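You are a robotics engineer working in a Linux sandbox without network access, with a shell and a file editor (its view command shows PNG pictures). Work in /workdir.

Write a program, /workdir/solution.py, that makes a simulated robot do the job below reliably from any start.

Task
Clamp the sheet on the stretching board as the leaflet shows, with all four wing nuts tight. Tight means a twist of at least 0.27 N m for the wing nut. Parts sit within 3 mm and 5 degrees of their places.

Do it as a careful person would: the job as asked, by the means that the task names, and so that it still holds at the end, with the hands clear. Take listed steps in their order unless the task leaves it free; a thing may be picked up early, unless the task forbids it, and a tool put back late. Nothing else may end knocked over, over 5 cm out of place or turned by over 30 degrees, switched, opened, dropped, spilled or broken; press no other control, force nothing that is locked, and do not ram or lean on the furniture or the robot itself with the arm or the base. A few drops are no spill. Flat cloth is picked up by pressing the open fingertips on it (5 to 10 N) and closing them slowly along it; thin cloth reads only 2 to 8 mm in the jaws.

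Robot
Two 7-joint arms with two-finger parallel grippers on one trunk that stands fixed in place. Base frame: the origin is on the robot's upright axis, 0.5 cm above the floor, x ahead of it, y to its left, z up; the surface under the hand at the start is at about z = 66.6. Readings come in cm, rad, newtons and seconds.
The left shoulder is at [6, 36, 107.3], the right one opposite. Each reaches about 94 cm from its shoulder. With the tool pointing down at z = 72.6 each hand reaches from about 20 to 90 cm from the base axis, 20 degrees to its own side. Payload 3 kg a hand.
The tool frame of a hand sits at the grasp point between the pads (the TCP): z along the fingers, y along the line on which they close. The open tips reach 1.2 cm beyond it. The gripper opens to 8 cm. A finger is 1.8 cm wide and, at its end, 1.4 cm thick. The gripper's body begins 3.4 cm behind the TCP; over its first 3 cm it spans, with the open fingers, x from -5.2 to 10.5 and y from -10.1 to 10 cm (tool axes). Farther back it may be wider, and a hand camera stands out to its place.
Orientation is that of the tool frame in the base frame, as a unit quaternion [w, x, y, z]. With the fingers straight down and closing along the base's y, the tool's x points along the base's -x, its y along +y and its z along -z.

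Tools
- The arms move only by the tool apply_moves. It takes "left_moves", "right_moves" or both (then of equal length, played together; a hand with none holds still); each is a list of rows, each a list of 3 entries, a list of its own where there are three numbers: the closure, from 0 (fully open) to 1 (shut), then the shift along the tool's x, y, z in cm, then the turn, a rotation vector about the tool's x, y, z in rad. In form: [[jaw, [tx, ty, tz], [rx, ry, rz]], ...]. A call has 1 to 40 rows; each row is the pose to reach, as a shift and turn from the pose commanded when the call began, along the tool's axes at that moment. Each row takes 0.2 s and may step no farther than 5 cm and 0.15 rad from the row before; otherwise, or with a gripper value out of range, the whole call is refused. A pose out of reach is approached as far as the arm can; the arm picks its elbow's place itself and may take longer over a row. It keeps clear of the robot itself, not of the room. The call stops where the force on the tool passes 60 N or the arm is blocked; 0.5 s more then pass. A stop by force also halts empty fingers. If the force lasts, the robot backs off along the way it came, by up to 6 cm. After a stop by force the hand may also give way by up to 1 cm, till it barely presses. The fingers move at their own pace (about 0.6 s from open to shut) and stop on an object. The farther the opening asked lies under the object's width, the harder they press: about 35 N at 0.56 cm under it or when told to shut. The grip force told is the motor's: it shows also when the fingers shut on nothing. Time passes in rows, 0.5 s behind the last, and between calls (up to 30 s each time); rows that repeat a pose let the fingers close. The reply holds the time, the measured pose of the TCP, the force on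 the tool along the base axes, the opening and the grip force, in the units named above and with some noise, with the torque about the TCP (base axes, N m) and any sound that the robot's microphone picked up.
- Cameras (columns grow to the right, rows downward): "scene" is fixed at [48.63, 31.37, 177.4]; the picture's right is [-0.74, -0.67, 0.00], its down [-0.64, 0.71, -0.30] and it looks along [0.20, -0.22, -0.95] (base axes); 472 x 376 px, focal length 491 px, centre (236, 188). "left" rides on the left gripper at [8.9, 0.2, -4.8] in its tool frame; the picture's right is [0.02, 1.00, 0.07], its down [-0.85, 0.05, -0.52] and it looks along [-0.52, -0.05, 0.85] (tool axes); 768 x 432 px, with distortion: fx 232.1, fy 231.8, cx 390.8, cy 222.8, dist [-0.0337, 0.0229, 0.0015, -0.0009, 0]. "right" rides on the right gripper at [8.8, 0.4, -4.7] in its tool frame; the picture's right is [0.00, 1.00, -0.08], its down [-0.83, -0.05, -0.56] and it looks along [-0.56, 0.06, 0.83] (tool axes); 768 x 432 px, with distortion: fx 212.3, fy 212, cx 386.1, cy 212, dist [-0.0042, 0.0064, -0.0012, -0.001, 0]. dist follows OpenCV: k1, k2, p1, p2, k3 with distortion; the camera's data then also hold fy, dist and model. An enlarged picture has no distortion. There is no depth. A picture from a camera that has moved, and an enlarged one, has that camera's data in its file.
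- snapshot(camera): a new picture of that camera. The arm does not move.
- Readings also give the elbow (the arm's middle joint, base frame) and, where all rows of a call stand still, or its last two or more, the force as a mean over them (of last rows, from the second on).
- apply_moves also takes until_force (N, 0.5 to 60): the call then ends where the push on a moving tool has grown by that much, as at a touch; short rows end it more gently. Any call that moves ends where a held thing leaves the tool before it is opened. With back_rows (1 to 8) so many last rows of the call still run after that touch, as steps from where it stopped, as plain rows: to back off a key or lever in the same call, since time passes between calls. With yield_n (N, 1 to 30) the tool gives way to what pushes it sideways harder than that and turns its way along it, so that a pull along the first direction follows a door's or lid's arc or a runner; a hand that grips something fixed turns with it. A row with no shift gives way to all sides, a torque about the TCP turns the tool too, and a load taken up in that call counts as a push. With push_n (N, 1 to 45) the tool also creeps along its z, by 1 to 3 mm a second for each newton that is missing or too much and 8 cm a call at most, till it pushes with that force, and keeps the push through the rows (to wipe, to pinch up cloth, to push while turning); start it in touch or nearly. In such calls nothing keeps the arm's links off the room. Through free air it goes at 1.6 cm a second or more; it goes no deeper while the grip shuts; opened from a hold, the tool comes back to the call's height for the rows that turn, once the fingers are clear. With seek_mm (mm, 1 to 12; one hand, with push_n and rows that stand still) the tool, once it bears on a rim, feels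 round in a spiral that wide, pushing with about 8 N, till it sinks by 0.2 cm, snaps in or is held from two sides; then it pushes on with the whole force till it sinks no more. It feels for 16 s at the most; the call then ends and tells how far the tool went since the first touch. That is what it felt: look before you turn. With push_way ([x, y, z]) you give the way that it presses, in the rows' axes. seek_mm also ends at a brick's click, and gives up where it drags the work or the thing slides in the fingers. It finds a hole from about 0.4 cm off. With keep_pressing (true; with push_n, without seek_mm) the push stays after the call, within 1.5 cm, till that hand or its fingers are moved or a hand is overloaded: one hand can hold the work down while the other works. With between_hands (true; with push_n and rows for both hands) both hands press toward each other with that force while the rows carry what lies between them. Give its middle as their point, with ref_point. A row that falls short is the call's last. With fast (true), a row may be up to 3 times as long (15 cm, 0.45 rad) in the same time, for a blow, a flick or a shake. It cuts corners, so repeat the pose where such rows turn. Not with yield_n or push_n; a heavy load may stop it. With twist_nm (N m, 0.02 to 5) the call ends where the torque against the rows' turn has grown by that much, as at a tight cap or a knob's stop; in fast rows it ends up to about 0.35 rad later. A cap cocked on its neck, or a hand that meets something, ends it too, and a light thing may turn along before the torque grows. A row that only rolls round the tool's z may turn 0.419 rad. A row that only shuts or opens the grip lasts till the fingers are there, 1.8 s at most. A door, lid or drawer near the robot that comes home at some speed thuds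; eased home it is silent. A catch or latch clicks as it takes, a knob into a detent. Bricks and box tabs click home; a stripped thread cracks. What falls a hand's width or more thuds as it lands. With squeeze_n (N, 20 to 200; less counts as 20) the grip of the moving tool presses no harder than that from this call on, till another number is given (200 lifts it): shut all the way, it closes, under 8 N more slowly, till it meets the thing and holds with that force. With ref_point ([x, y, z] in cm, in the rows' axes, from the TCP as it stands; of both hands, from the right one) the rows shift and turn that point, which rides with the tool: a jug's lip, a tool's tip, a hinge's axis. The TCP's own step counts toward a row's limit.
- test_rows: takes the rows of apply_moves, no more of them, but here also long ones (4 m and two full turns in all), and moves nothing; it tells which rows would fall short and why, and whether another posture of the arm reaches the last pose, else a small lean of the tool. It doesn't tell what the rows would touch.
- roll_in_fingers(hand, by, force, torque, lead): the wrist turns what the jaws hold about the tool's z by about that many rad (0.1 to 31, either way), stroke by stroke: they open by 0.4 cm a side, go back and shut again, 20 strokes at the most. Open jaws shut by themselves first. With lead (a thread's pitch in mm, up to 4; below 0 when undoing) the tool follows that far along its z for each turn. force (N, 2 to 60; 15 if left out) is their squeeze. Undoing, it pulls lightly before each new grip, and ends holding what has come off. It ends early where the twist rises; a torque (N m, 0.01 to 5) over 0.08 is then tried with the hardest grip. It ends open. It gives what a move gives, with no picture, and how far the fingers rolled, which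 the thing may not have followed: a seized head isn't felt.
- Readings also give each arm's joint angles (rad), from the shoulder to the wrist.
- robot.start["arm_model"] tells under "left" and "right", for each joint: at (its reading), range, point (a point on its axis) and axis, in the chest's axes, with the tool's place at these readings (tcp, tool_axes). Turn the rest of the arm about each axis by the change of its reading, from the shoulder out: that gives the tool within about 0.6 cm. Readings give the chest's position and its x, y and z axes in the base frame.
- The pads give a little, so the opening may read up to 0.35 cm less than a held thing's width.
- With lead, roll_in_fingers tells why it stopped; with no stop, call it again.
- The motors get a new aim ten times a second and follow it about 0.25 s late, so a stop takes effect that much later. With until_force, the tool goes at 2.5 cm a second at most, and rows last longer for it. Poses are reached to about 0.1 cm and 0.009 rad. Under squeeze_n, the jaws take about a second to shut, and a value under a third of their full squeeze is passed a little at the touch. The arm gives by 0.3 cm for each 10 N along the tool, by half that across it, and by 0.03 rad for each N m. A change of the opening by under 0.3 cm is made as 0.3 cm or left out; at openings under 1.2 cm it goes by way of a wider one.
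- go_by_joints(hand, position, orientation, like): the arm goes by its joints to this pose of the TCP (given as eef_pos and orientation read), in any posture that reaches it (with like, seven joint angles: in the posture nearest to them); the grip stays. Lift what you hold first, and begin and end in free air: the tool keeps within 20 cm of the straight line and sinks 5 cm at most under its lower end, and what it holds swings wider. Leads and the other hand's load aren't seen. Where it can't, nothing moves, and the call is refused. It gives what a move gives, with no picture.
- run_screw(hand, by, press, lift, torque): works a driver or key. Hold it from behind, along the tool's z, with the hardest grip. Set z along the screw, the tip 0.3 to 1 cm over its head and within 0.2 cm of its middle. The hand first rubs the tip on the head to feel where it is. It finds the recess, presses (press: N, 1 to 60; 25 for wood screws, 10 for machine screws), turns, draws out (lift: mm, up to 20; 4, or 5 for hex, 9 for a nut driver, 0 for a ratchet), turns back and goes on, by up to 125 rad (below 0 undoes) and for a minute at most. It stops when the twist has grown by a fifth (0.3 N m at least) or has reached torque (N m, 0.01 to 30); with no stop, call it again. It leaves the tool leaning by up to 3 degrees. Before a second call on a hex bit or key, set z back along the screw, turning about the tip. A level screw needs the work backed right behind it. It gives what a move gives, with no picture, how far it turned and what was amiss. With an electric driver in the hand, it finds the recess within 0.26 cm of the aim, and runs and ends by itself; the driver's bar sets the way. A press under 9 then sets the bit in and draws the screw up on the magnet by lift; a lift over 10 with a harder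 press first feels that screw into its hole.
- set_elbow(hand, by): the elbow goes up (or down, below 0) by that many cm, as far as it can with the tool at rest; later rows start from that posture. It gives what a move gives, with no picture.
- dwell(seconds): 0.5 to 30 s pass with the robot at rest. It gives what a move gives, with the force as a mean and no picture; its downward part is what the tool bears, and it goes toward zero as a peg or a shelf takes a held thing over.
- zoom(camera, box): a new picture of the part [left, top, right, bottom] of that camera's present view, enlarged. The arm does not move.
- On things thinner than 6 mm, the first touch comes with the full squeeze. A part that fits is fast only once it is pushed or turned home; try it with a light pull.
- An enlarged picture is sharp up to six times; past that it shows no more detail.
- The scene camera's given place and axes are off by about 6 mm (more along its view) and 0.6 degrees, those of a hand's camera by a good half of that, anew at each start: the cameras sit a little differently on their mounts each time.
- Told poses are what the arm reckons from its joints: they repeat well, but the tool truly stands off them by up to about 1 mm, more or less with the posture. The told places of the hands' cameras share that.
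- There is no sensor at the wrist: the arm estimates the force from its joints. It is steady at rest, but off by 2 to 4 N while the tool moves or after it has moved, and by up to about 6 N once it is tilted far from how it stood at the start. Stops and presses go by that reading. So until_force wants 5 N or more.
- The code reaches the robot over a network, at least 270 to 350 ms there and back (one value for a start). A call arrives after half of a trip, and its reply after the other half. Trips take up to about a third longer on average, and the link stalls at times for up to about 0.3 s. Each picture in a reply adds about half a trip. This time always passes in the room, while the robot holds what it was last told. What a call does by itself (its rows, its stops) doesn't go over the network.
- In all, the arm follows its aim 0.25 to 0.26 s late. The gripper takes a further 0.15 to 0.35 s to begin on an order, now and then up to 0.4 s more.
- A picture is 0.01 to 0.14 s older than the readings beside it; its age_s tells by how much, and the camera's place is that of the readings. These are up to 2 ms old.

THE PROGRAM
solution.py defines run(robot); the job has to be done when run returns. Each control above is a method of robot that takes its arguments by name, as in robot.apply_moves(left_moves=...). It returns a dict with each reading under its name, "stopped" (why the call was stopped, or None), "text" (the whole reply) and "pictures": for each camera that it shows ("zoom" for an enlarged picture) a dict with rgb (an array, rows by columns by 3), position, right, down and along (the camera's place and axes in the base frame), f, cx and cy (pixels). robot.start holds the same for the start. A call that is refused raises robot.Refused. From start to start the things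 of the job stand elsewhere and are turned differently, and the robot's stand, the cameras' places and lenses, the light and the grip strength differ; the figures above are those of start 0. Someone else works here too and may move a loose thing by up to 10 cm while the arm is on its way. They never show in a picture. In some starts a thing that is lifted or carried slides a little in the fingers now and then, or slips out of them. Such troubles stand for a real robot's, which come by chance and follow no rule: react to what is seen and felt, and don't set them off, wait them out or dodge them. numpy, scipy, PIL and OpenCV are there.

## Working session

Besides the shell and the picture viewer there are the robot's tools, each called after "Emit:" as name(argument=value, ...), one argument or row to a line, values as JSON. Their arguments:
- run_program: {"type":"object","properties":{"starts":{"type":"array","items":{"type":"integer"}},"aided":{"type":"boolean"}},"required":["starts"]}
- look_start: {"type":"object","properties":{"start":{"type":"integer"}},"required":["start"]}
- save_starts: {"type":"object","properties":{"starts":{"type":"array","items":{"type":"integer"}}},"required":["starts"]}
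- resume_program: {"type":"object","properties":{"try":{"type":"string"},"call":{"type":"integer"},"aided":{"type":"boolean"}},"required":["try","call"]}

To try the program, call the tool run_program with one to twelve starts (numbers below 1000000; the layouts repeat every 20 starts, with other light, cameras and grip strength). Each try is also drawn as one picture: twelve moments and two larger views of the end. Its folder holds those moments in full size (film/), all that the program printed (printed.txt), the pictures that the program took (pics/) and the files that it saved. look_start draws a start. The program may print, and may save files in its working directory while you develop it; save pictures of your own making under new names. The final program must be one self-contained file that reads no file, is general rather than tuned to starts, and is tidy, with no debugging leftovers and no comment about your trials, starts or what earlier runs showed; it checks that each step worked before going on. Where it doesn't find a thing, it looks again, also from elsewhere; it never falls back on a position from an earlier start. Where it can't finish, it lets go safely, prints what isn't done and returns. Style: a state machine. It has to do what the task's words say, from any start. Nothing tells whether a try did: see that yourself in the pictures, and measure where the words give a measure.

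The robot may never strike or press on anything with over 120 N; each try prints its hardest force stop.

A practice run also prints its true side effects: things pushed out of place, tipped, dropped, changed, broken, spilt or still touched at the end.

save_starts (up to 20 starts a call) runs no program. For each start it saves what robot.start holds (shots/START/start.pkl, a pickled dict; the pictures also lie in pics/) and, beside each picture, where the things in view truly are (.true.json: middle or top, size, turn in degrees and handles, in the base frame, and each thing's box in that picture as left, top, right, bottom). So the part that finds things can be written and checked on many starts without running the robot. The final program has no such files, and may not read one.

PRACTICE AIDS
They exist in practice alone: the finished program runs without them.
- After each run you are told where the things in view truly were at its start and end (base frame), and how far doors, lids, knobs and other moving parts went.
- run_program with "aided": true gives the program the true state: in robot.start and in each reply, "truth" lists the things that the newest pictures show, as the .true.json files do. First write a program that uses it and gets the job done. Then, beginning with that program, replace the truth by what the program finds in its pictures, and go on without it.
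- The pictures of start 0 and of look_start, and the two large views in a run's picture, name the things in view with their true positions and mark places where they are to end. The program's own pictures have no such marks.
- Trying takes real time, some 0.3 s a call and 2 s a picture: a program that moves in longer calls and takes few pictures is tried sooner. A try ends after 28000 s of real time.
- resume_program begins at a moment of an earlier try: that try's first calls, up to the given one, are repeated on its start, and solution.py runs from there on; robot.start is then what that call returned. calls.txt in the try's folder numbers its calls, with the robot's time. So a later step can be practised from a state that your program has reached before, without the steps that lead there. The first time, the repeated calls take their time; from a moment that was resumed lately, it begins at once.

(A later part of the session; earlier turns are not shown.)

```bash
cd /workdir && cp -r src tmp/src_032 && cat src/h_job.py | head -330
```

```text
# ------------------------------------------------------------------ the job

TIGHT = 0.38  # N m, measured at rest: the 0.27 N m asked for, and a margin
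STOP_TWIST = 0.75  # N m; while the wrist turns, the arm reckons up to some 0.3 N m more than there is
HOLD_FORCE = 20.0  # N
MAX_TROUBLES = 30


class Job:
    """The state machine: each state is a method that returns the next state, or None at the end."""

    def __init__(self, robot):
        self.rig = Rig(robot)
        self.site = self.mover = self.planner = None
        self.first_views, self.glare = [], {}
        self.surveys = 0
        self.board_home = None  # where the board is to go back to, while it is drawn nearer
        self.drag, self.drags = None, 0  # how to slide a part that lies awkwardly, and how often that was done
        self.stud_heights = []
        self.pressed = False  # whether the bar that was taken last has been pressed down since
        self.hand = "right"  # the hand at work
        self.part = self.grasp = self.held = None  # the part in question, how to take it, and how it sits in the hand
        self.rested = None  # the part that was last put down on the board
        self.seat = self.stud = self.tops = None  # where it goes, and the measured tops of the studs there

    def run(self):
        state, troubles = self.find_board, 0
        for _ in range(400):
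            if state is None or troubles > MAX_TROUBLES:
                break
            try:
                state = state()
            except Trouble as trouble:
                print(f"{state.__name__}: {trouble}")
                state, troubles = self.recover, troubles + 1
        self.finish()

    # ---- getting to know the workplace

    def find_board(self):
        rig, sightings = self.rig, []
        heights = {hand: self.rig.robot.start[hand + "_eef_pos"][2] + 7 for hand in HANDS}
        outlooks = [None] + [(x, y, pitch) for y in (18, 34) for x, pitch in ((50, 0.3), (44, -0.15), (64, 0.3), (40, 0.4))]
        for outlook in outlooks:
            for camera in HANDS + ("scene",):
                if outlook is not None and camera in HANDS:
                    x, y, pitch = outlook
                    rig.move(camera, np.array([x, 5 + y * SIDE[camera], heights[camera]]), tool_axes(0, pitch), hold=2, opening=0)
                view = rig.picture(camera)
                self.first_views.append(view)
                self.glare[camera] = max(np.mean(view.rgb > GLARE), 0.1)
                sheet = spot_sheet(view)
                if sheet is not None:
                    sightings.append((view, sheet))
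            sheet = locate_sheet(sightings)
            if sheet is not None:
                self.site = Site(sheet)
                self.site.trays, self.site.screens = find_surroundings(self.first_views, self.site)
                self.mover = Mover(rig, self.site)
                self.planner = Planner(self.mover)
                return self.calibrate
        return None

    def calibrate(self):
        """Find how the hand cameras truly sit, from the sheet's rim and the hand's own pads; the clearer one first."""
        rig, site = self.rig, self.site
        views, pads = {hand: [] for hand in HANDS}, {}
        for hand in sorted(HANDS, key=self.glare.get):
            for yaw, pitch, roll, distance in ((0, -0.2, 0, 22), (1, 0.14, 0, 25), (0, 0.26, 0, 28), (-1, 0.14, 0, 25),
                                               (0, 0.2, 0.35 * SIDE[hand], 21)):
                axes = tool_axes(site.ahead / 2 - 0.2 * SIDE[hand] + yaw, pitch, roll)
                views[hand].append(self.mover.look_at_sheet(hand, axes, distance))
            sheet, fixes, support = fit_mounts(views, pads, site.sheet, rig.fix, (2.0, 1.0, 0.6, 0.3)[len(pads):])
            misshape = abs(np.log(sheet[4] / sheet[5] * SHEET[1] / SHEET[0]))
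            if np.median(support[hand]) < (0.5 if pads else 0.75) or misshape > 0.04:
                raise Trouble("the sheet's rim doesn't show clearly")
            site.sheet = sheet
            rig.fix.update(fixes)
            axes = tool_axes(-0.3 * SIDE[hand])
            self.mover.travel(hand, within_reach(hand, site.middle + 4.8 * UP + 7 * axes[:, 0], axes), axes, opening=0, hold=3)
            place, axes = rig.pose(hand)
            view = rig.picture(hand, place + box([-1, 1], [-1.5, 1.5], [-1, 1.5]) @ axes.T)
            view.free[:] = 1
            pads[hand] = (view, *rig.tool_in(hand, view))
            site.sheet, fixes, _ = fit_mounts(views, pads, site.sheet, rig.fix, (0.5, 0.25, 0.1))
            rig.fix.update(fixes)
        site.kit = Kit(site.wide(), site.wide())
        self.measure_studs(hand, [max(range(4), key=lambda i: reach_left(hand, site.stud(i)))])
        return self.survey

    def measure_studs(self, hand, studs, yaw=None):
        site = self.site
        self.tops = [self.mover.measure_stud(hand, index, yaw) for index in studs]
        self.stud_heights += [top[2] - site.sheet[2] for top in self.tops]
        site.kit = Kit(site.wide(), site.kit.high * np.median(self.stud_heights) / site.kit.studs[2])

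    def survey(self):
        """Look over the whole table, each time from slightly different places."""
        site = self.site
        shift = heading(2.4 * self.surveys) * min(self.surveys, 2) * 2.5
        self.surveys += 1
        hands = sorted(HANDS, key=lambda hand: hand in self.mover.parked)
        views = [view for hand in hands for view in self.mover.survey_views(hand, shift)]
        if self.seat is None or self.seat in site.seated:
            self.mover.track_board(hands[1])
            self.seat = at_seat = None
        else:
            at_seat = self.mover.see_seat(hands[1], self.seat)
        site.trays, screens = find_surroundings(views, site)
        site.screens.update(screens)
        if self.board_home is None:
            site.room = room_in_front(views, site)
        for view in views:
            view.mask_out(site.leaflet_face())
        keen = self.surveys > 1 and not site.nuts()
        site.loose = find_bars(views, site)
        if at_seat is not None:
            site.loose = [bar for bar in site.loose if not overlap_bars(bar, at_seat)]
        one_missing = self.seat is not None and sum(bar.kind == self.seat[0] for bar in site.bars()) < 2
        astray = at_seat is not None and not site.is_threaded(at_seat, self.seat)
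        if one_missing and at_seat is not None:
            site.loose.append(at_seat)
        site.loose += find_nuts(views, site, keen)
        if one_missing and not astray and not self.pressed:
            site.replace(at_seat, None)
            return self.press_bar
        return self.choose

    def choose(self):
        """Pick the next piece of work, in the leaflet's order."""
        site = self.site
        if self.shortfall(0.0) > 0 and site.room > site.front:
            return self.draw_board
        seats = [seat for seat in SEATS if seat not in site.seated]
        if seats:
            return self.plan_bar([seat for seat in seats if seat[0] == seats[0][0]])
        if site.capped - site.tight:
            self.stud = min(site.capped - site.tight)
            return self.return_to_nut
        way_home = STILL if self.board_home is None else flat(self.board_home - site.middle)
        urgent = [nut for nut in site.nuts() if site.is_in_way(nut, way_home) and len(self.planner.failures_near(nut.place, 5)) < 5]
        if way_home.any() and self.shortfall(-norm(way_home)) <= 0 and (not urgent or len(site.tight) == 4):
            return self.return_board
        if len(site.tight) == 4:
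            return None
        self.stud = min(set(range(4)) - site.tight, key=lambda i: reach_left(nearer_hand(site.stud(i)), site.stud(i)))
        if not site.nuts():
            raise Trouble("no loose wing nut is in sight")
        self.part = min([nut for nut in site.nuts() if nut is self.rested] or urgent or site.nuts(), key=self.nut_cost)
        return self.plan_nut

    def nut_cost(self, nut):
        way = norm(nut.place - self.site.stud(self.stud)) + norm(nut.place - self.site.middle)
        return way + 25 * len(self.planner.failures_near(nut.place))

    # ---- a board that stands too far away

    def shortfall(self, drawn):
        """By how much the arms miss the farthest unfinished stud once the board is drawn that much nearer."""
        tops = [self.site.stud(i) - heading(self.site.ahead) * drawn for i in set(range(4)) - self.site.tight]
        return max([0.5 - reach_left(nearer_hand(top), top) for top in tops], default=0.0)

    def draw_board(self):
        """Draw the board nearer, till its far side is in reach and clear of the leaflet."""
        site = self.site
        way = min(next((d for d in np.arange(3.0, 20.0, 0.5) if self.shortfall(d) < -1.5), 20.0), site.room - site.front + 1.5)
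        if way < 1.0:
            raise Trouble("the far studs are out of reach, with no room to draw the board nearer")
        if self.board_home is None:
            self.board_home = site.middle - heading(site.ahead) * min(way, 2.0)
        self.slide_board(-heading(site.ahead) * way)
        return self.survey

    def return_board(self):
        if norm(self.board_home - self.site.middle) > 1.5:
            self.slide_board(flat(self.board_home - self.site.middle))
        self.board_home = None
        return self.survey if len(self.site.tight) < 4 else None

    def slide_board(self, shift):
        """Slide the board along the table, each hand holding one of its near studs."""
        rig, site, mover = self.rig, self.site, self.mover
        mover.track_board(self.hand)
        goal = site.middle + shift
        near = sorted((site.stud(i) for i in range(4)), key=lambda top: top @ heading(site.ahead))[:2]
        grips = dict(zip(HANDS, sorted(near, key=lambda top: -top[1])))
        for hand in sorted(HANDS, key=lambda hand: hand in mover.parked):
            axes = tool_axes(site.ahead - SIDE[hand] * np.pi / 2)
            mover.fly(hand, grips[hand] + UP * (TIP + 1.5), axes, opening=2.5)
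        for hand, top in grips.items():
            low = top[2] + TIP - 0.7 * site.kit.high
            if rig.touch_down(hand, low, force=10, expected=low + 0.25) > low + 0.25:
                raise Trouble("something is in the way beside a stud")
        rig.play({hand: [(1.0, STILL, STILL)] * 2 for hand in HANDS}, squeeze_n=200)
        lift = 0.5 * UP * (site.room < site.front)  # so that its feet can't catch on the table's edge
        steps = [share * shift + lift for share in np.linspace(0, 1, int(norm(shift) / 0.6) + 2)] + [shift]
        stopped = rig.play({hand: [(1.0, step @ rig.pose(hand)[1], STILL) for step in steps] for hand in HANDS}, until_force=35)
        rig.play({hand: [(closure(2.5), -UP * rise, STILL) for rise in (0, 0, 2, 4, 6)] for hand in HANDS})
        site.sheet[:2] += np.mean([rig.pose(hand)[0] - top for hand, top in grips.items()], axis=0)[:2]
        mover.track_board(self.hand)
        site.room += (site.middle - goal + shift) @ heading(site.ahead)
        if norm(site.middle - goal) > 1.5:
            raise Trouble(f"the board didn't come along ({stopped})")

    # ---- taking and putting down

    def take(self, squeeze):
        """Carry out self.grasp on self.part, after a last look at it."""
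        rig, site, grasp = self.rig, self.site, self.grasp
        hand = self.hand = grasp.hand
        self.planner.failed.append(grasp)  # till it has worked
        self.mover.travel(hand, grasp.place + 4 * UP, grasp.axes, opening=grasp.opening, hold=2)
        view = rig.picture(hand, corners(grown(site.kit.block(self.part), 0.8)))
        seen, support = fit_part([view], site.kit, self.part, [0.1, 0.1, 0.1, 0.01, 0.01, 0.01], (0.3, 0.15))
        moved = support[0] < 0.4 or norm(seen.place - self.part.place) > 0.5
        if moved and len(self.planner.failures_near(grasp.place)) < 3:
            raise Trouble(f"the {self.part.kind} part is no longer where it was seen")
        rig.go(hand, grasp.place + 2 * UP, grasp.axes, step=1.0)
        lowest = grasp.place[2] - (0.25 if self.part.axes[2, 2] < 0.5 else 0.0)
        if rig.touch_down(hand, lowest, force=7, step=0.15, expected=grasp.place[2] + 0.1) > grasp.place[2] + 0.35:
            raise Trouble("a finger came down on something")
        if rig.set_jaws(hand, 0.0, squeeze_n=squeeze) < 0.65 * site.kit.wide:
            raise Trouble("the jaws missed the part")
        self.held = relative(self.part, *rig.pose(hand))
        site.replace(self.part, None)
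        rig.go(hand, grasp.place + 3 * UP, step=1.0)
        self.planner.failed.pop()

    def let_go(self, nudge=None):
        """Open the jaws and rise; before rising, one finger may push the part a little in the direction `nudge`."""
        rig, width = self.rig, self.rig.width(self.hand)
        rig.set_jaws(self.hand, width + 1.3)
        self.held = None
        if nudge is not None:
            place = rig.pose(self.hand)[0]
            rig.move(self.hand, place + nudge * ((rig.width(self.hand) - width) / 2 + 0.05), step=0.2)
            rig.move(self.hand, place)
        rig.rise(self.hand, 4.0)

    def put_down(self):
        """Rest the held part on the board, to be taken afresh from there."""
        rig, hand = self.rig, self.hand
        next_hand = self.planner.hand_for(self.stud) if self.held.kind == "nut" else hand
        place, axes = self.planner.put_down(hand, self.held, next_hand)
        self.mover.travel(hand, place + 4 * UP, axes, held=self.held)
        rig.go(hand, place + 1.2 * UP, axes, step=1.0)
        rig.touch_down(hand, place[2] - 0.1, step=0.15)
        self.rested = absolute(self.held, *rig.pose(hand))
        self.let_go()
        self.site.replace(None, self.rested)
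        return self.choose if self.rested.kind == "nut" else self.survey

    def slide_part(self):
        """Carry out self.drag: slide a part that can't be gripped where it lies, with the shut fingertips."""
        rig, (hand, place, axes, shift, pressing) = self.rig, self.drag
        self.hand, self.drags = hand, self.drags + 1
        self.mover.travel(hand, place + 2 * UP, axes, opening=0.0)
        if pressing:
            rig.touch_down(hand, place[2] - 0.9, expected=place[2] + 0.5)
            rig.press(hand, 10.0, [share * shift for share in np.linspace(0, 1, int(norm(shift) / 0.6) + 6)])
        else:
            rig.touch_down(hand, place[2], expected=place[2] + 0.1)
            rig.move(hand, rig.pose(hand)[0] + shift, step=0.4, until_force=12)
        rig.rise(hand, 4.0)
        return self.survey

    # ---- the bars

    def plan_bar(self, seats):
        site, planner = self.site, self.planner
        pairs = [(bar, seat) for bar in site.loose for seat in seats if bar.kind == seat[0]]
        if not pairs:
            raise Trouble(f"no loose {seats[0][0]} bar is in sight")
        seatings = {seat: {hand: planner.seating(seat, hand) for hand in HANDS} for seat in seats}
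        able = {seat: sum(seating is not None for seating in seatings[seat].values()) for seat in seats}
        if not any(able.values()):
            return self.draw_board
        pairs.sort(key=lambda pair: norm(pair[0].place - site.bar_in(pair[1]).place) + 15 * able[pair[1]]
                   + 10 * len(planner.failures_near(pair[0].place, 9.0)))
        for (self.part, self.seat), second in itertools.product(pairs, (False, True)):
            hand = OTHER[nearer_hand(self.part.place)] if second else nearer_hand(self.part.place)
            seating = seatings[self.seat][hand]
            if seating and (not second or norm(self.part.place - site.middle) < 15):
                self.grasp = planner.bar_grasp(self.part, hand, seating[1])
                if self.grasp:
                    self.stud = seating[0]
                    return self.fetch_bar
        self.part = pairs[0][0]
        length = site.kit.size[self.part.kind][0]
        from_ends = length * np.array([0.5, 0.35, 0.65, 0.25, 0.75, 0.17, 0.83])
        self.grasp = planner.bar_grasp(self.part, nearer_hand(self.part.place), from_ends, (0.0, -0.2, -0.36, 0.3, 0.55, 0.75))
        return self.relay_bar if self.grasp else self.free_bar

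    def relay_bar(self):
        """Bring a bar that can't be seated in one go to the middle of the board."""
        self.take(200)
        return self.put_down

    def neighbour(self):
        """The loose bar that lies close beside the one in question, if any."""
        bar, width = self.part, self.site.kit.bar_width
        return next((other for other in self.site.loose if other.kind != "nut" and other is not bar
                     and np.all(np.abs((bar.place - other.place) @ other.axes) < [12, width + 3, 2])), None)

    def free_bar(self):
        """Choose how to make room around a bar that no grip suits."""
        site, bar = self.site, self.part
        self.planner.note_failure(bar)
        if self.neighbour() is not None and len(self.planner.failures_near(bar.place)) < 3:
            return self.part_bars
        self.drag = self.planner.bar_drag(bar)
        if self.drag:
            return self.slide_part
        if (bar.place - site.middle) @ heading(site.ahead) > site.front and site.is_in_way(bar, 3 * heading(site.ahead)):
            return self.draw_board
        raise Trouble(f"there is no way to take hold of a {bar.kind} bar")

    def part_bars(self):
        """Push the bar away from its neighbour with the edge of the shut fingertips, to make room for a finger."""
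        rig, kit, bar, other = self.rig, self.site.kit, self.part, self.neighbour()
        hand = self.hand = nearer_hand(bar.place)
        away = unit(flat(bar.axes[:, 1])) * np.sign((bar.place - other.place) @ bar.axes[:, 1])
        gap = abs((bar.place - other.place) @ other.axes[:, 1]) - kit.bar_width
        axes = tool_axes(bearing(away), 0.6)
        if not can_reach(hand, bar.place, axes):
            axes = tool_axes(bearing(-away), 0.6)
        edge = bar.place - away * (kit.bar_width + gap) / 2 + UP * kit.bar_height
        place = pressing_on(edge, axes)
```

```bash
cd /workdir && cat src/h_job.py | tail -n +331
```

```text
        self.mover.travel(hand, place + 1.5 * UP, axes, opening=0.0)
        rig.touch_down(hand, place[2] - 0.6)
        rig.move(hand, rig.pose(hand)[0] + away * (3.0 - gap), step=0.3, until_force=15)
        rig.rise(hand, 4.0)
        return self.survey

    def fetch_bar(self):
        site, hand = self.site, self.grasp.hand
        self.mover.track_board(hand)
        self.measure_studs(hand, self.stud, bearing(site.stud(self.stud[1]) - site.stud(self.stud[0])))
        self.pressed = False
        self.take(200)
        if abs(self.rig.width(hand) - site.kit.bar_width) > 0.5:
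            raise Trouble("the bar sits askew in the jaws")
        if self.held.axes[0, 0] > 0:
            self.held = end_for_end(self.held)
        return self.seat_bar

    def see_held_bar(self, spread, slides=(STILL,)):
        """Measure how the bar sits in the jaws, where it may have slid in these ways; gives where it is."""
        rig, hand = self.rig, self.hand
        place, axes = rig.pose(hand)
        view = rig.picture(hand, place + box([0, 10], [-2, 2], [0, 1]) @ axes.T)
        tool = rig.tool_in(hand, view)
        guesses = [absolute(self.held._replace(place=self.held.place + slide), *tool) for slide in slides]
        fits = [fit_part([view], self.site.kit, guess, spread, (0.4, 0.15, 0.06, 0.03), pivot=tool[0]) for guess in guesses]
        bar, support = max(fits, key=lambda fit: fit[1][0] - 0.03 * norm(fit[0].place - guesses[0].place))
        if support[0] < 0.4:
            raise Trouble("the bar doesn't show in the jaws")
        self.held = relative(bar, *tool)
        return bar

    def seat_bar(self):
        """Lower the bar over both studs; an end that lands on its stud is tried again a little to the side."""
        rig, site, kit, hand = self.rig, self.site, self.site.kit, self.hand
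        near, far = self.tops
        lap = kit.bar_height / 2 if self.held.kind == "long" else 0.0
        top = (near[2] + far[2]) / 2
        along = unit(flat(far - near))
        across = np.cross(UP, along)
        both = iter([(0, 0), (0.15, 0), (-0.15, 0), (0, 0.15), (0, -0.15), (0.3, 0), (-0.3, 0), (0.15, 0.15), (-0.15, -0.15)])
        single = iter([(0, 0.14), (0, -0.14), (0.14, 0), (-0.14, 0), (0, 0.28), (0, -0.28), (0, 0.42), (0, -0.42)])
        common, lengthwise, sideways, measure = (0, 0), 0.0, np.zeros(2), True
        while True:
            ends = [at_height(end, top - lap) + along * lengthwise + across * s for end, s in zip(self.tops, sideways)]
            middle, axes = np.mean(ends, axis=0), turn(UP * bearing(ends[1] - ends[0]))
            if measure:
                over_sheet = middle + 1.8 * UP + 2.5 * along + 5 * unit(flat(site.middle - middle))
                place, tool = tool_for(self.held, over_sheet + UP * lap, axes)
                self.mover.travel(hand, within_reach(hand, place, tool), tool, held=self.held, hold=2)
                self.see_held_bar([0.5, 0.1, 0.2, 0.01, 0.05, 0.02], box([0, -0.7, 0.7, -1.4, 1.4], [0], [0, -0.5, 0.5]))
                rig.go(hand, *tool_for(self.held, middle + (1.0 + lap) * UP, axes))
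            place, tool = tool_for(self.held, middle, axes)
            rig.go(hand, place + 0.4 * UP, tool, within=0.05, hold=1, step=0.5)
            rig.touch_down(hand, place[2] - 0.6, force=8, step=0.08)
            bar = self.see_held_bar([0.03, 0.01, 0.05, 0.003, 0.05, 0.002])
            sunk = np.array([end[2] - (bar.place + bar.axes[:, 0] * ((end - middle) @ along))[2] > 0.3 for end in ends])
            if sunk.all():
                self.lower_bar(place - (top - lap - site.sheet[2]) * UP, tool)
                if rig.height(hand) < place[2] - 0.7 * kit.high:
                    break
                sunk[:] = False
            rig.go(hand, rig.pose(hand)[0] + (1.6 + lap) * UP, step=0.4)
            change = next(single if sunk.any() else both, None)
            if change is None:
                raise Trouble("the bar's holes don't find the studs")
            measure = change == (0, 0)
            if sunk.any():
                lengthwise, sideways[~sunk] = np.add(common, change)
            else:
                lengthwise, sideways[:] = common = change
        self.let_go(nudge=self.outward())
        return self.check_bar

    def outward(self):
        return unit(flat(self.site.bar_in(self.seat).place - self.site.middle))

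    def lower_bar(self, rest, tool):
        """Slide the bar down its studs, keeping it outward so that the shoulders of the laps pass one another."""
        rig, hand = self.rig, self.hand
        for force, out, twist in ((8, 0.1, 0.0), (8, 0.25, 0.012), (10, 0.25, -0.012), (16, 0.1, 0.0)):
            rig.move(hand, at_height(rest + self.outward() * out, rig.height(hand) + 0.1), turn(UP * twist) @ tool)
            if rig.touch_down(hand, rest[2] - 0.15, force=force, step=0.12) < rest[2] + 0.2:
                break

    def check_bar(self):
        if not self.site.is_threaded(self.mover.see_seat(self.hand, self.seat), self.seat):
            raise Trouble("the bar isn't on its studs")
        return self.press_bar

    def press_bar(self):
        """Press both ends of a bar that may hang on its studs, and feel whether they are down."""
        rig, site = self.rig, self.site
        a, b = (site.stud(i) for i in self.seat[1:])
        rest, rises, self.pressed = site.bar_top + TIP, [], True
        for share in (0.14, 0.86) * 3:
            place = at_height(a + share * (b - a), rest)
            hand = self.hand = self.hand if can_reach(self.hand, place, FINGERS_DOWN) else OTHER[self.hand]
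            easy = bearing(place - shoulder(hand))
            self.mover.travel(hand, place + 2.2 * UP, tool_axes(easy + wrap(bearing(b - a) - easy, np.pi)), opening=0.0)
            if rig.touch_down(hand, rest - 0.8, force=10, step=0.15) > rest + 0.25:
                shift = self.outward() + unit(flat((a + b) / 2 - place))
                rig.press(hand, 14.0, [0.08 * step * shift for step in (0, 0, 1, 2, 3, 4, 5, 5)])
            rises.append(rig.height(hand) - rest)
            rig.go(hand, place + 2.5 * UP)
            if len(rises) > 1 and np.abs(rises[-2:]).max() < 0.25:
                site.seated.add(self.seat)
                return self.choose
            if rises[-1] < -0.5:
                break
        raise Trouble("the bar doesn't lie in its place")

    # ---- the wing nuts

    def plan_nut(self):
        """Take the nut: to its stud if it stands upright for the right hand, else to be stood up on the sheet."""
        site, wanted = self.site, self.planner.hand_for(self.stud)
        point = site.kit.middle(self.part)
        nut = self.mover.measure_nut(wanted if norm(point - site.middle) < 9 else nearer_hand(point), point)
        site.replace(self.part, nut)
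        if nut is None:
            self.planner.note_failure(self.part)
            if self.part is self.rested:
                raise Trouble("the wing nut has gone from the board")
            return self.choose
        under = [i for i in range(4) if site.is_on_stud(nut, i)]
        if under:
            site.replace(nut, None)
            site.capped.update(under)
            return self.choose
        self.part, self.grasp = nut, self.planner.nut_grasp(nut, wanted)
        if self.grasp is None or self.grasp.cost > POOR_GRIP + 0.3 * self.drags:
            self.drag = self.planner.nut_drag(nut) or self.grasp is None and self.planner.tray_drag(nut)
            if self.drag:
                return self.slide_part
        if self.grasp is None:
            self.planner.note_failure(nut)
            raise Trouble("there is no way to get at a wing nut")
        held = relative(nut, self.grasp.place, self.grasp.axes)
        ready = is_upright(nut) and held.axes[2, 2] < -0.99 and abs(held.axes[1, 0]) > 0.9 and self.grasp.hand == wanted
        if ready:
            self.mover.track_board(wanted)
            self.measure_studs(wanted, [self.stud])
        self.take(200 if ready else 25)
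        return self.start_nut if ready else self.put_down

    def hold_board(self):
        """Press on a bar with the free hand, since the board would turn on the table before a nut is tight."""
        rig, hand = self.rig, OTHER[self.hand]
        place, axes = self.planner.hold_spot(hand, rig.pose(self.hand)[0])
        self.mover.fly(hand, place + 1.5 * UP, axes, opening=0.0)
        rig.touch_down(hand, place[2] - 0.6, force=8, expected=place[2] + 0.3)
        rig.press(hand, HOLD_FORCE, [STILL] * 4, keep_pressing=True)
        if abs(rig.height(hand) - place[2]) > 0.5:
            raise Trouble("the holding hand isn't on a bar")

    def start_nut(self):
        """Feel the nut onto the stud and give it its first half turn."""
        rig, kit, hand, top = self.rig, self.site.kit, self.hand, self.tops[0]
        axes = tool_axes(self.planner.stroke_start(hand, top))
        place = top - axes @ (self.held.place * [0.5, 0, 1])
        self.mover.travel(hand, place + 1.5 * UP, axes, held=self.held)
        self.hold_board()
        view = rig.picture(hand, top + box([-2.2, 2.2], [-2.2, 2.2], [1, 3.5]))
        expected = absolute(self.held, *rig.tool_in(hand, view))
        nut, support = fit_part([view], kit, expected, [0.2, 0.1, 0.05, 0.2, 0.02, 0.1], (0.3, 0.15, 0.06), strength=leaving_brass)
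        slid = expected.place - nut.place
        if abs(rig.width(hand) - kit.span) > 0.4 or support[0] < 0.5 or norm(slid) > 0.35 or nut.axes[2, 2] < 0.985:
            return self.put_down
        place = place + max(slid[2], 0.0) * UP
        rig.go(hand, place + 0.3 * UP, axes, step=0.5, within=0.1)
        if rig.touch_down(hand, place[2] - 0.95, force=7, step=0.08, expected=place[2] - 0.25) > place[2] - 0.25:
            rig.press(hand, 8.0, [STILL] * 4, seek_mm=3)
        if not 0.22 < place[2] - rig.height(hand) < 0.85:
            rig.rise(hand, 2.5, step=0.5)
            raise Trouble("the nut didn't go onto the stud")
        self.held = None
        self.site.capped.add(self.stud)
        rig.spin(hand, np.pi, 0.3, push_n=6, twist_nm=0.6)
        place, axes = rig.pose(hand)
        self.let_go()
        self.part = Part("nut", place, turn(UP * bearing(axes[:, 1])))
        return self.turn_nut

    def see_nut_on_stud(self):
        site = self.site
        nut = self.mover.measure_nut(self.hand, site.stud(self.stud) + 0.2 * UP)
        if nut is None or not site.is_on_stud(nut, self.stud):
            site.capped.discard(self.stud)
            raise Trouble("the nut doesn't sit on its stud")
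        return nut

    def return_to_nut(self):
        """Take up the work on a nut that is on its stud, but not tight."""
        hand = self.hand = self.planner.hand_for(self.stud)
        self.part = self.see_nut_on_stud()
        place = at_height(self.part.place, self.site.bar_top + TIP + 4)
        self.mover.travel(hand, place, tool_axes(self.planner.stroke_start(hand, place)))
        self.hold_board()
        return self.turn_nut

    def turn_nut(self):
        """Turn the nut by its hub, half a turn at a time, till the twist rises."""
        rig, kit, hand = self.rig, self.site.kit, self.hand
        place, opening = at_height(self.part.place, self.site.bar_top + TIP + 0.35), kit.span + 1.1
        start = self.planner.stroke_start(hand, place)
        axes = tool_axes(start - (start - bearing(self.part.axes[:, 0])) % np.pi)
        rig.go(hand, place + 3.5 * UP, axes, opening=opening)
        rig.go(hand, place + 0.8 * UP, axes, step=1.0, within=0.1)
        if rig.touch_down(hand, place[2], force=8, expected=place[2] + 0.3) > place[2] + 0.3:
            raise Trouble("a finger came down on something beside the nut")
        for _ in range(32):
            if not 0.6 < rig.set_jaws(hand, 0.0, squeeze_n=200) / kit.wide < 1.9:
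                raise Trouble("the jaws aren't on the nut's hub")
            stopped = rig.spin(hand, max(rig.yaw(hand) - (start - np.pi), 0.3), 0.25, twist_nm=STOP_TWIST)
            if stopped and "torque" not in stopped:
                raise Trouble(stopped)
            if stopped and self.held_twist(opening) > TIGHT:
                rig.rise(hand, 4.0)
                return self.check_nut
            if rig.yaw(hand) < start - np.pi + 0.1:
                rig.play({hand: [(closure(opening), STILL, -UP * np.pi * max(i, 0) / 8) for i in range(-1, 9)]})
        raise Trouble("the nut turns without getting tight")

    def held_twist(self, opening):
        """The twist that the nut holds at rest: turn on a little, and see the reading fall as the jaws open."""
        rig, hand = self.rig, self.hand
        rig.play({hand: [(1.0, STILL, UP * angle) for angle in (0.1, 0.2, 0.25, 0.25, 0.25)]})
        loaded = rig.twist(hand)
        rig.set_jaws(hand, opening)
        return loaded - rig.twist(hand)

    def check_nut(self):
        if self.see_nut_on_stud().place[2] > self.site.bar_top + 0.3:
            raise Trouble("the nut is stuck above the bar")
        self.site.tight.add(self.stud)
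        return self.choose

    # ---- when something goes wrong, and at the end

    def recover(self):
        """Free the hands, then look at everything again."""
        rig = self.rig
        lost_bar = self.held is not None and self.held.kind != "nut" and rig.width(self.hand) < 0.2
        if self.held is not None and rig.width(self.hand) > 0.2:
            try:
                self.put_down()
            except Trouble:
                rig.touch_down(self.hand, self.site.table + TIP, force=8, step=0.4)
        self.held = None
        for hand in HANDS:
            if self.site is not None and rig.pose(hand)[0][2] < self.site.table + 10:
                rig.set_jaws(hand, max(rig.width(hand) + 1.0, 2.5) if rig.jaw[hand] == 1.0 else rig.width(hand))
                rig.move(hand, at_height(rig.pose(hand)[0], self.site.table + 11), step=1.5)
        return self.check_bar if lost_bar else self.survey if self.stud_heights else self.find_board

    def finish(self):
        if self.site is None:
            print("Not done: the stretching board wasn't found.")
            return
        for step in [self.recover] + [lambda hand=hand: self.mover.park(hand) for hand in HANDS]:
            try:
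                step()
            except Trouble as trouble:
                print(f"While taking the hands away: {trouble}")
        bars, nuts = 4 - len(self.site.seated), 4 - len(self.site.tight)
        if bars or nuts:
            print(f"Not done: {bars} bars are not in place and {nuts} wing nuts are not tight.")
        elif self.board_home is not None:
            print("The sheet is clamped, but the board is not back in its place.")
        else:
            print("Done: all four bars are in place and all four wing nuts are tight.")


def run(robot):
    Job(robot).run()
```

```bash
cd /workdir && cat src/g_plan.py
```

```text
# ------------------------------------------------------------------ choosing grips

Grasp = namedtuple("Grasp", "hand place axes opening cost")
Drag = namedtuple("Drag", "hand place axes shift pressing")
PITCHES = (-0.38, 0.8)  # how far the hand can pitch either way with its fingertips on a surface
POOR_GRIP = 3.0  # a nut whose best grip costs more is first slid to a better place
SAFE_LEAN = 0.63  # a nut that is let go leaning less than this settles on its base


def end_for_end(bar):
    return Part(bar.kind, bar.place, bar.axes @ turn(UP * np.pi))


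def tool_for(held, place, axes):
    """The tool's pose that puts the held part at this pose."""
    tool = axes @ held.axes.T
    return place - tool @ held.place, tool


def is_upright(nut):
    return nut.axes[2, 2] > 0.97


def standing_pitch(held):
    """The tool's pitch at which a nut held across its wings has them upward."""
    return float(np.arctan2(held.axes[0, 2], -held.axes[2, 2]))


def lean_left(held):
    """How far that nut still leans when the hand has pitched as far as it can."""
    return abs(standing_pitch(held) - np.clip(standing_pitch(held), *PITCHES))


def resting_pitches(held):
    """The tool's pitches at which the held nut may be put down, each with its cost."""
    if abs(held.axes[1, 0]) < 0.85:
        return [(0.0, 0.0)]
    wish = standing_pitch(held)
    stands = [(3 * abs(pitch - wish), pitch) for pitch in np.clip(wish, *PITCHES) * np.array([1, 0.9, 0.8])
              if abs(pitch - wish) < SAFE_LEAN]
    return stands + [(3.0, np.clip(wish - np.sign(wish) * np.pi / 2, *PITCHES)), (5.0, 0.0)]


def grip_over(points, aim, axes, level):
    """The TCP that has the aim between the pads, the jaws centred on the points and the tips not under the level."""
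    across = (points - aim) @ axes[:, 1]
    depth = max(0.45, TIP + (0.9 * abs(axes[2, 0]) + level - aim[2]) / -axes[2, 2])
    return aim + axes[:, 1] * (across.max() + across.min()) / 2 - axes[:, 2] * depth, np.ptp(across)


def pressing_on(spot, axes):
    """The TCP at which the shut fingertips, flat or with their lower edge, rest on the spot."""
    return spot - axes @ [-0.9 * np.sign(round(axes[2, 0], 2)), 0, TIP]


def forearm_balls(hand, place, axes):
    wrist = place - WRIST * axes[:, 2]
    return balls(np.linspace(wrist, 0.6 * shoulder(hand) + 0.4 * wrist + 20 * UP, 10), 7.0)


class Planner:
    """Chooses how parts are taken and put down; grips like those that failed before cost more."""

    def __init__(self, mover):
        self.mover, self.site = mover, mover.site
        self.failed = []
        self.trays_drawn = set()

    def failures_near(self, point, within=2.5):
        return [grasp for grasp in self.failed if norm(flat(grasp.place - point)) < within]

    def note_failure(self, part):
        self.failed.append(Grasp(None, part.place, np.eye(3), 0.0, 0.0))

    def _rank(self, grasps, part, level):
        """The reachable grasps whose fingers and body are clear, the best first."""
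        ranked = []
        for opening in {grasp.opening for grasp in grasps}:
            group = [g for g in grasps if g.opening == opening and can_reach(g.hand, g.place, g.axes, 0.0)]
            gaps = self.mover.clearance([g[1:3] for g in group], opening, closing=True, without=part, above=level + 0.1)
            for grasp, gap in zip(group, gaps):
                repeats = sum(norm(old.axes - grasp.axes) < 0.3 for old in self.failures_near(grasp.place))
                stretch = max(1.5 - reach_left(*grasp[:3]), 0.0)
                if gap > 0.08:
                    ranked.append(grasp._replace(cost=grasp.cost + max(0.5 - gap, 0.0) + 0.7 * repeats + 0.5 * stretch))
        return sorted(ranked, key=lambda grasp: grasp.cost)

    def _first_reached(self, options, alone=True):
        """The first of the (hand, place, axes, ...) options that the robot says it gets to."""
        for option in options[:4] + options[4::len(options) // 12 + 1]:
            if alone:
                self.mover.park(OTHER[option[0]])
            if self.mover.rig.would_follow(option[0], self.mover.way(*option[:3])):
                return option
        return None

    def _first_clear(self, options, opening, gap, alone=True, **which):
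        """The pose of the cheapest (hand, place, axes, cost) option that keeps the gap and can be reached."""
        gaps = self.mover.clearance([option[1:3] for option in options], opening, **which)
        best = self._first_reached(sorted((o for o, found in zip(options, gaps) if found > gap), key=lambda o: o[3]), alone)
        return best and best[1:3]

    def bar_grasp(self, bar, hand, from_ends, pitches=(0.0,)):
        """A grip across the bar, one of `from_ends` cm from the end that is under the camera."""
        kit, grasps = self.site.kit, []
        lying = bar if bar.axes[2, 2] < 0.998 else Part(bar.kind, bar.place, turn(UP * bearing(bar.axes[:, 0])))
        over_rim = kit.tray[2] - kit.tray_floor + 0.2
        for way, from_end, pitch, tips, slack in itertools.product(
                (lying, end_for_end(lying)), from_ends, pitches, (0.25, over_rim), (1.2, 0.6)):
            axes = way.axes @ tool_axes(0.0, pitch)
            height = tips + TIP * np.cos(pitch) + 0.9 * abs(np.sin(pitch))
            place = way.place + way.axes @ [from_end - kit.size[bar.kind][0] / 2, 0, height]
            askew = abs(wrap(bearing(way.axes[:, 0]) - bearing(place - shoulder(hand))))
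            cost = 0.1 * abs(from_end - from_ends[0]) + abs(pitch) + tips + 0.2 * askew - 0.3 * slack
            grasps.append(Grasp(hand, place, axes, kit.bar_width + slack, cost))
        return self._first_reached(self._rank(grasps, bar, bar.place[2] + 0.15))

    def seating(self, seat, hand):
        """The seat's studs, first the one to be under the camera, and where the bar may be held for that."""
        kit, options = self.site.kit, []
        for studs in (seat[1:], seat[:0:-1]):
            near, far = (self.site.stud(i) for i in studs)
            along, axes = unit(far - near), tool_axes(bearing(far - near))
            poses = {d: (near + along * (d - kit.bar_width / 2) - UP * 0.8, axes) for d in (8.0, 6.5, 5.0)}
            clear = self.mover.clearance(list(poses.values()), above=near[2] + 3) > 0.3
            from_ends = [d for (d, pose), free in zip(poses.items(), clear) if free and can_reach(hand, *pose)]
            if from_ends:
                options.append((abs(wrap(bearing(along) - bearing(near - shoulder(hand)) + 0.3 * SIDE[hand])), studs, from_ends))
        return min(options)[1:] if options else None

    def _nut_grips(self, nut, level):
        """(place, axes, opening, cost) of grips across the wing tips, and of pinches of the hub from any side."""
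        kit = self.site.kit
        points, upright = np.vstack(kit.shape(nut)), is_upright(nut)
        wings = bearing(nut.axes[:, 0])
        for side, pitch, skew in itertools.product((1, -1), (-0.36, -0.27, -0.18, 0.0, 0.3, 0.6, 0.75), (0.0, 0.15, -0.15)):
            axes = tool_axes(wings + side * np.pi / 2 + skew, pitch)
            aim = nut.place + nut.axes[:, 2] * kit.high * 1.22 + axes[:, 0] * np.clip(1.7 * pitch, -0.48, 0.35)
            place, width = grip_over(points, aim, axes, level)
            local = (points - place) @ axes
            depth = max(local[way * local[:, 1] > width / 2 - 0.1, 2].min() for way in (1, -1))
            lean = lean_left(relative(nut, place, axes))
            cost = (lean if lean < SAFE_LEAN else 1.35) + 2 * abs(skew) + (2.0 if upright else 0.9) * abs(pitch)
            if depth < TIP - 0.1 and abs(nut.axes[2, 0]) < 0.38:
                yield place, axes, width, cost + 2 * max(depth - 0.95, 0.0)
        hub = nut.place + nut.axes[:, 2] * kit.high * 0.5
        for skew, pitch, aside in itertools.product(np.arange(16) * np.pi / 8, (0.0, -0.3, 0.3, 0.6, 0.78), (0.0, 0.6, -0.6)):
            axes = tool_axes(wings + skew, pitch)
            place, width = grip_over(points, hub + axes[:, 0] * aside, axes, level)
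            may_wedge = abs(axes[:, 1] @ nut.axes[:, 2]) > 0.8 and aside == 0  # a finger between the wings
            beyond = max((hub - place) @ axes[:, 2] - TIP + 0.1, 0.0)  # a hub at the very tips squirts out
            if beyond < 0.35:
                cost = 0.6 * abs(np.sin(2 * skew)) + abs(pitch) + 0.5 * abs(aside) + 1.5 * may_wedge + 2.5 * beyond
                yield place, axes, width, 2.3 + cost

    def _level_under(self, nut):
        floor, lowest = self.site.level(self.site.kit.middle(nut)), np.vstack(self.site.kit.shape(nut))[:, 2].min()
        return floor if abs(lowest - floor) < 0.35 else lowest

    def nut_grasp(self, nut, wanted_hand):
        """A grip from which the nut can be stood up or put on; failing that, one that gets it onto the sheet."""
        level, grasps = self._level_under(nut), []
        nearer = nearer_hand(nut.place)
        wanted_hand = wanted_hand if is_upright(nut) else nearer
        for (place, axes, width, cost), slack, hand in itertools.product(self._nut_grips(nut, level), (1.3, 0.6), HANDS):
            cost += 0.1 * abs(wrap(bearing(-axes[:, 0]) - bearing(place - shoulder(hand)))) - 0.2 * slack
            if hand == nearer or abs(place[1] - self.site.middle[1]) < 15 + 10 * (hand == wanted_hand):
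                grasps.append(Grasp(hand, place, axes, round(width + slack, 1), cost + 0.6 * (hand != wanted_hand)))
        return self._first_reached(self._rank(grasps, nut, level + 0.15))

    def _drag(self, part, spot, shift, pressing, gap=0.15):
        """The easiest way to set the shut fingertips on the spot and shift them with the hand clear; None if there is none."""
        hand, options = nearer_hand(part.place), []
        skews = np.arange(24) * np.pi / 12 if pressing else (0, 0.3, -0.3, np.pi, np.pi + 0.3, np.pi - 0.3)
        for skew, pitch in itertools.product(skews, (0.0, 0.3, -0.3, 0.55, 0.8)):
            axes = tool_axes(bearing(shift) + skew, pitch)
            place = pressing_on(spot, axes)
            askew = abs(wrap(bearing(-axes[:, 0]) - bearing(spot - shoulder(hand))))
            if can_reach(hand, place, axes, 0.3) and can_reach(hand, place + shift, axes, 0.3):
                options.append((hand, place, axes, abs(pitch) + 0.1 * askew + (not pressing) * abs(np.sin(skew))))
        shares = np.linspace(0, 1, int(norm(shift)) + 2)
        poses = [(place + share * shift, axes) for _, place, axes, _ in options for share in shares]
        gaps = self.mover.clearance(poses, 0.0, without=part, above=spot[2] - 0.1).reshape(-1, len(shares)).min(axis=1)
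        clear = sorted((o[3] + max(0.8 - found, 0.0), i) for i, (o, found) in enumerate(zip(options, gaps)) if found > gap)
        best = self._first_reached([options[i] for _, i in clear])
        return best and Drag(*best[:3], shift, pressing)

    def nut_drag(self, nut):
        """How to slide a nut that no grip suits nearer and into the open: sweeping it from behind, or else pressing on it."""
        kit, hand, level = self.site.kit, nearer_hand(nut.place), self._level_under(nut)
        hub = nut.place + nut.axes[:, 2] * 0.5 * kit.high
        blocks = self.site.blocks(without=nut, above=hub[2] - 0.3)

        def worth(shift):
            gaps = clearance(blocks, balls([STILL], 0.0), [(kit.middle(nut) + s * shift, np.eye(3)) for s in (0.3, 0.6, 1)])
            return min(gaps.min(), 1.5) + 0.5 * min(gaps[-1], 3.5) + 0.2 * min(reach_left(hand, hub + shift), 3.0)
        shifts = sorted((4.5 * heading(a) for a in np.arange(24) * np.pi / 12), key=worth, reverse=True)
        shifts = [shift for shift in shifts[:8] if worth(shift) > worth(shifts[0]) - 0.4]
        sweeps = [(at_height(kit.middle(nut) - unit(shift) * (kit.span / 2 + 1.25), level + height), 1.3 * shift, False)
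                  for shift in shifts for height in (0.25, kit.tray[2] - kit.tray_floor + 0.25)]
        presses = [(hub + 0.55 * kit.wide * UP - 0.08 * shift, shift, True, gap) for gap in (0.2, -0.25) for shift in shifts]
        tries = presses + sweeps if len(self.failures_near(nut.place)) % 3 == 2 else sweeps + presses
        self.note_failure(nut)  # at this place
        return next(filter(None, (self._drag(nut, *how) for how in tries)), None)

    def tray_drag(self, nut):
        """The same for the tray in which a nut lies out of reach: it is pressed inside its near rim, and drawn only once."""
        hand = nearer_hand(nut.place)
        inward = unit(flat(shoulder(hand) - nut.place))
        for tray, nearer in itertools.product(self.site.floors()[1:], np.arange(16.0, 0.0, -0.5)):
            spot = tray.middle + (tray.half[2] + 0.2) * UP + nearer * inward
            if hand not in self.trays_drawn and lies_over(tray, self.site.kit.middle(nut)) and lies_over(tray, spot):
                drag = self._drag(nut, spot, 0.1 * inward, True)
                if drag:
                    self.trays_drawn.add(hand)
                    return drag._replace(shift=3.8 * inward)
        return None

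    def bar_drag(self, bar):
        """How to slide a hemmed-in bar by the least shift that makes room for a finger on each side of it."""
        site, hand = self.site, nearer_hand(bar.place)
        (length, width, height), which = site.kit.size[bar.kind], {"without": bar, "above": bar.place[2] + 0.4}
        blocks, body = site.blocks(**which), balls(box(np.linspace(-0.5, 0.5, 25) * length, [0], [height / 2]), width / 2)
        grips = [(bar.place + bar.axes @ [share * length, 0, TIP + 0.3], way.axes @ FINGERS_DOWN)
                 for share in (-0.25, 0, 0.25) for way in (bar, end_for_end(bar))]
        for shift in sorted(map(flat, box(np.arange(-20, 21, 2), np.arange(-4, 5), [0]) @ bar.axes.T), key=norm)[1:]:
            gaps = clearance(blocks, body, [(bar.place + share * shift, bar.axes) for share in np.linspace(0, 1, 9)])
            poses = [(place + shift, axes) for place, axes in grips if can_reach(hand, place + shift, axes)]
            if (gaps.min() > min(gaps[0], 0.3) - 0.2 and (site.middle - bar.place - shift) @ heading(site.ahead) < site.room - 5
                    and any(self.mover.clearance(poses, width + 1.2, closing=True, **which) > 0.4)):
                drag = self._drag(bar, bar.place + height * UP, shift, True)
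                if drag:
                    return drag
        return None

    def put_down(self, hand, held, next_hand):
        """The tool's pose that rests the held part on the board: a nut standing if it can be, else with its axis level."""
        site, options = self.site, []
        spots, level = box([0, -3, 3, -6, 6], [0, -2.7, 2.7], [0]) * site.kit.wide, site.sheet[2]
        if held.kind == "nut":
            turns = [(cost, tool_axes(yaw, pitch)) for cost, pitch in resting_pitches(held) for yaw in np.arange(24) * np.pi / 12]
        else:
            turns = [(0.0, tool_for(held, STILL, turn(UP * (site.sheet[3] + half)))[1]) for half in (0, np.pi)]
            spots, level = spots[:3], level + site.kit.bar_height * (held.kind == "long")
        for (cost, axes), spot in itertools.product(turns, spots):
            part = absolute(held, STILL, axes)
            middle = site.middle + turn(UP * site.sheet[3]) @ spot
            place = at_height(middle - site.kit.middle(part), level - np.vstack(site.kit.shape(part))[:, 2].min())
            outward = bearing(place - shoulder(hand))
            if part.axes[2, 2] < 0.5:
                cost += 0.4 * abs(wrap(bearing(-part.axes[:, 2]) - outward - 0.4 * SIDE[hand]))
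            cost += 0.1 * abs(wrap(bearing(-axes[:, 0]) - outward)) + 0.05 * norm(spot)
            cost += 0.5 * max(3.5 - reach_left(next_hand, middle + UP), 0.0)
            cost += sum(max(7.0 - norm(flat(other.place - middle)), 0.0) for other in site.loose)
            if can_reach(hand, place, axes):
                options.append((hand, place, axes, cost))
        best = self._first_clear(options, site.kit.span + 1.5, 0.1, above=level + 0.3)
        if best is None:
            raise Trouble("there is no room on the board to put a part down")
        return best

    def _holds(self, hand, busy):
        """(hand, place, axes, cost) of presses on a bar, the cheaper the clearer of the other arm's work at `busy`."""
        site = self.site
        other = np.vstack([balls(busy + box([0], [0], [4, 8, 12, 16]), 12.0), forearm_balls(OTHER[hand], busy, FINGERS_DOWN)])
        for seat, share, swing, pitch in itertools.product(
                SEATS, (0.22, 0.36, 0.5, 0.64, 0.78), (0, 0.4, -0.4, 0.8, -0.8), (0.0, -0.15, -0.3)):
            a, b = (site.stud(i) for i in seat[1:])
            spot = at_height(a + share * (b - a), site.bar_top)
            axes = tool_axes(bearing(busy - spot) + swing, pitch)
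            place = pressing_on(spot, axes)
            if norm(flat(busy - spot)) > 16 and can_reach(hand, place, axes):
                own = np.vstack([balls(place + BODY_BALLS[:, :3] @ axes.T, BODY_BALLS[:, 3]), forearm_balls(hand, place, axes)])
                gap = (np.linalg.norm(own[:, None, :3] - other[:, :3], axis=2) - own[:, 3:] - other[:, 3]).min()
                yield hand, place, axes, max(9.0 - gap, 0.0) - 2 * pitch - 0.1 * norm(busy - spot)

    def hold_spot(self, hand, busy):
        best = self._first_clear(list(self._holds(hand, busy)), 0.0, 0.6, alone=False, above=self.site.bar_top + 0.3)
        if best is None:
            raise Trouble("the other hand finds no place to hold the board")
        return best

    def hand_for(self, stud):
        """The hand that turns that stud's nut: it has to reach it, and leave the other one room to hold the board."""
        top = self.site.stud(stud)
        able = [hand for hand in HANDS if can_reach(hand, top, tool_axes(bearing(top - shoulder(hand))), 0.5)]
        return min(able, key=lambda hand: min((hold[3] for hold in self._holds(OTHER[hand], top)), default=20.0),
                   default=nearer_hand(top))

    def stroke_start(self, hand, place):
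        """The yaw from which the hand has most room for half a turn clockwise at this place."""
        easiest = bearing(place - shoulder(hand)) - 0.3 * SIDE[hand] + np.pi / 2

        def cost(yaw):
            poses = [(place, tool_axes(yaw - a)) for a in np.linspace(-0.2, np.pi + 0.2, 16)]
            cramped = max(1.5 - self.mover.clearance(poses, above=place[2] + 3).min(), 0.0)
            return 5 * (min(lean_and_yaw(hand, *pose)[2] for pose in poses) < 0) + cramped + 0.2 * abs(yaw - easiest)
        return min(easiest + np.arange(-1.2, 1.21, 0.15), key=cost)
```

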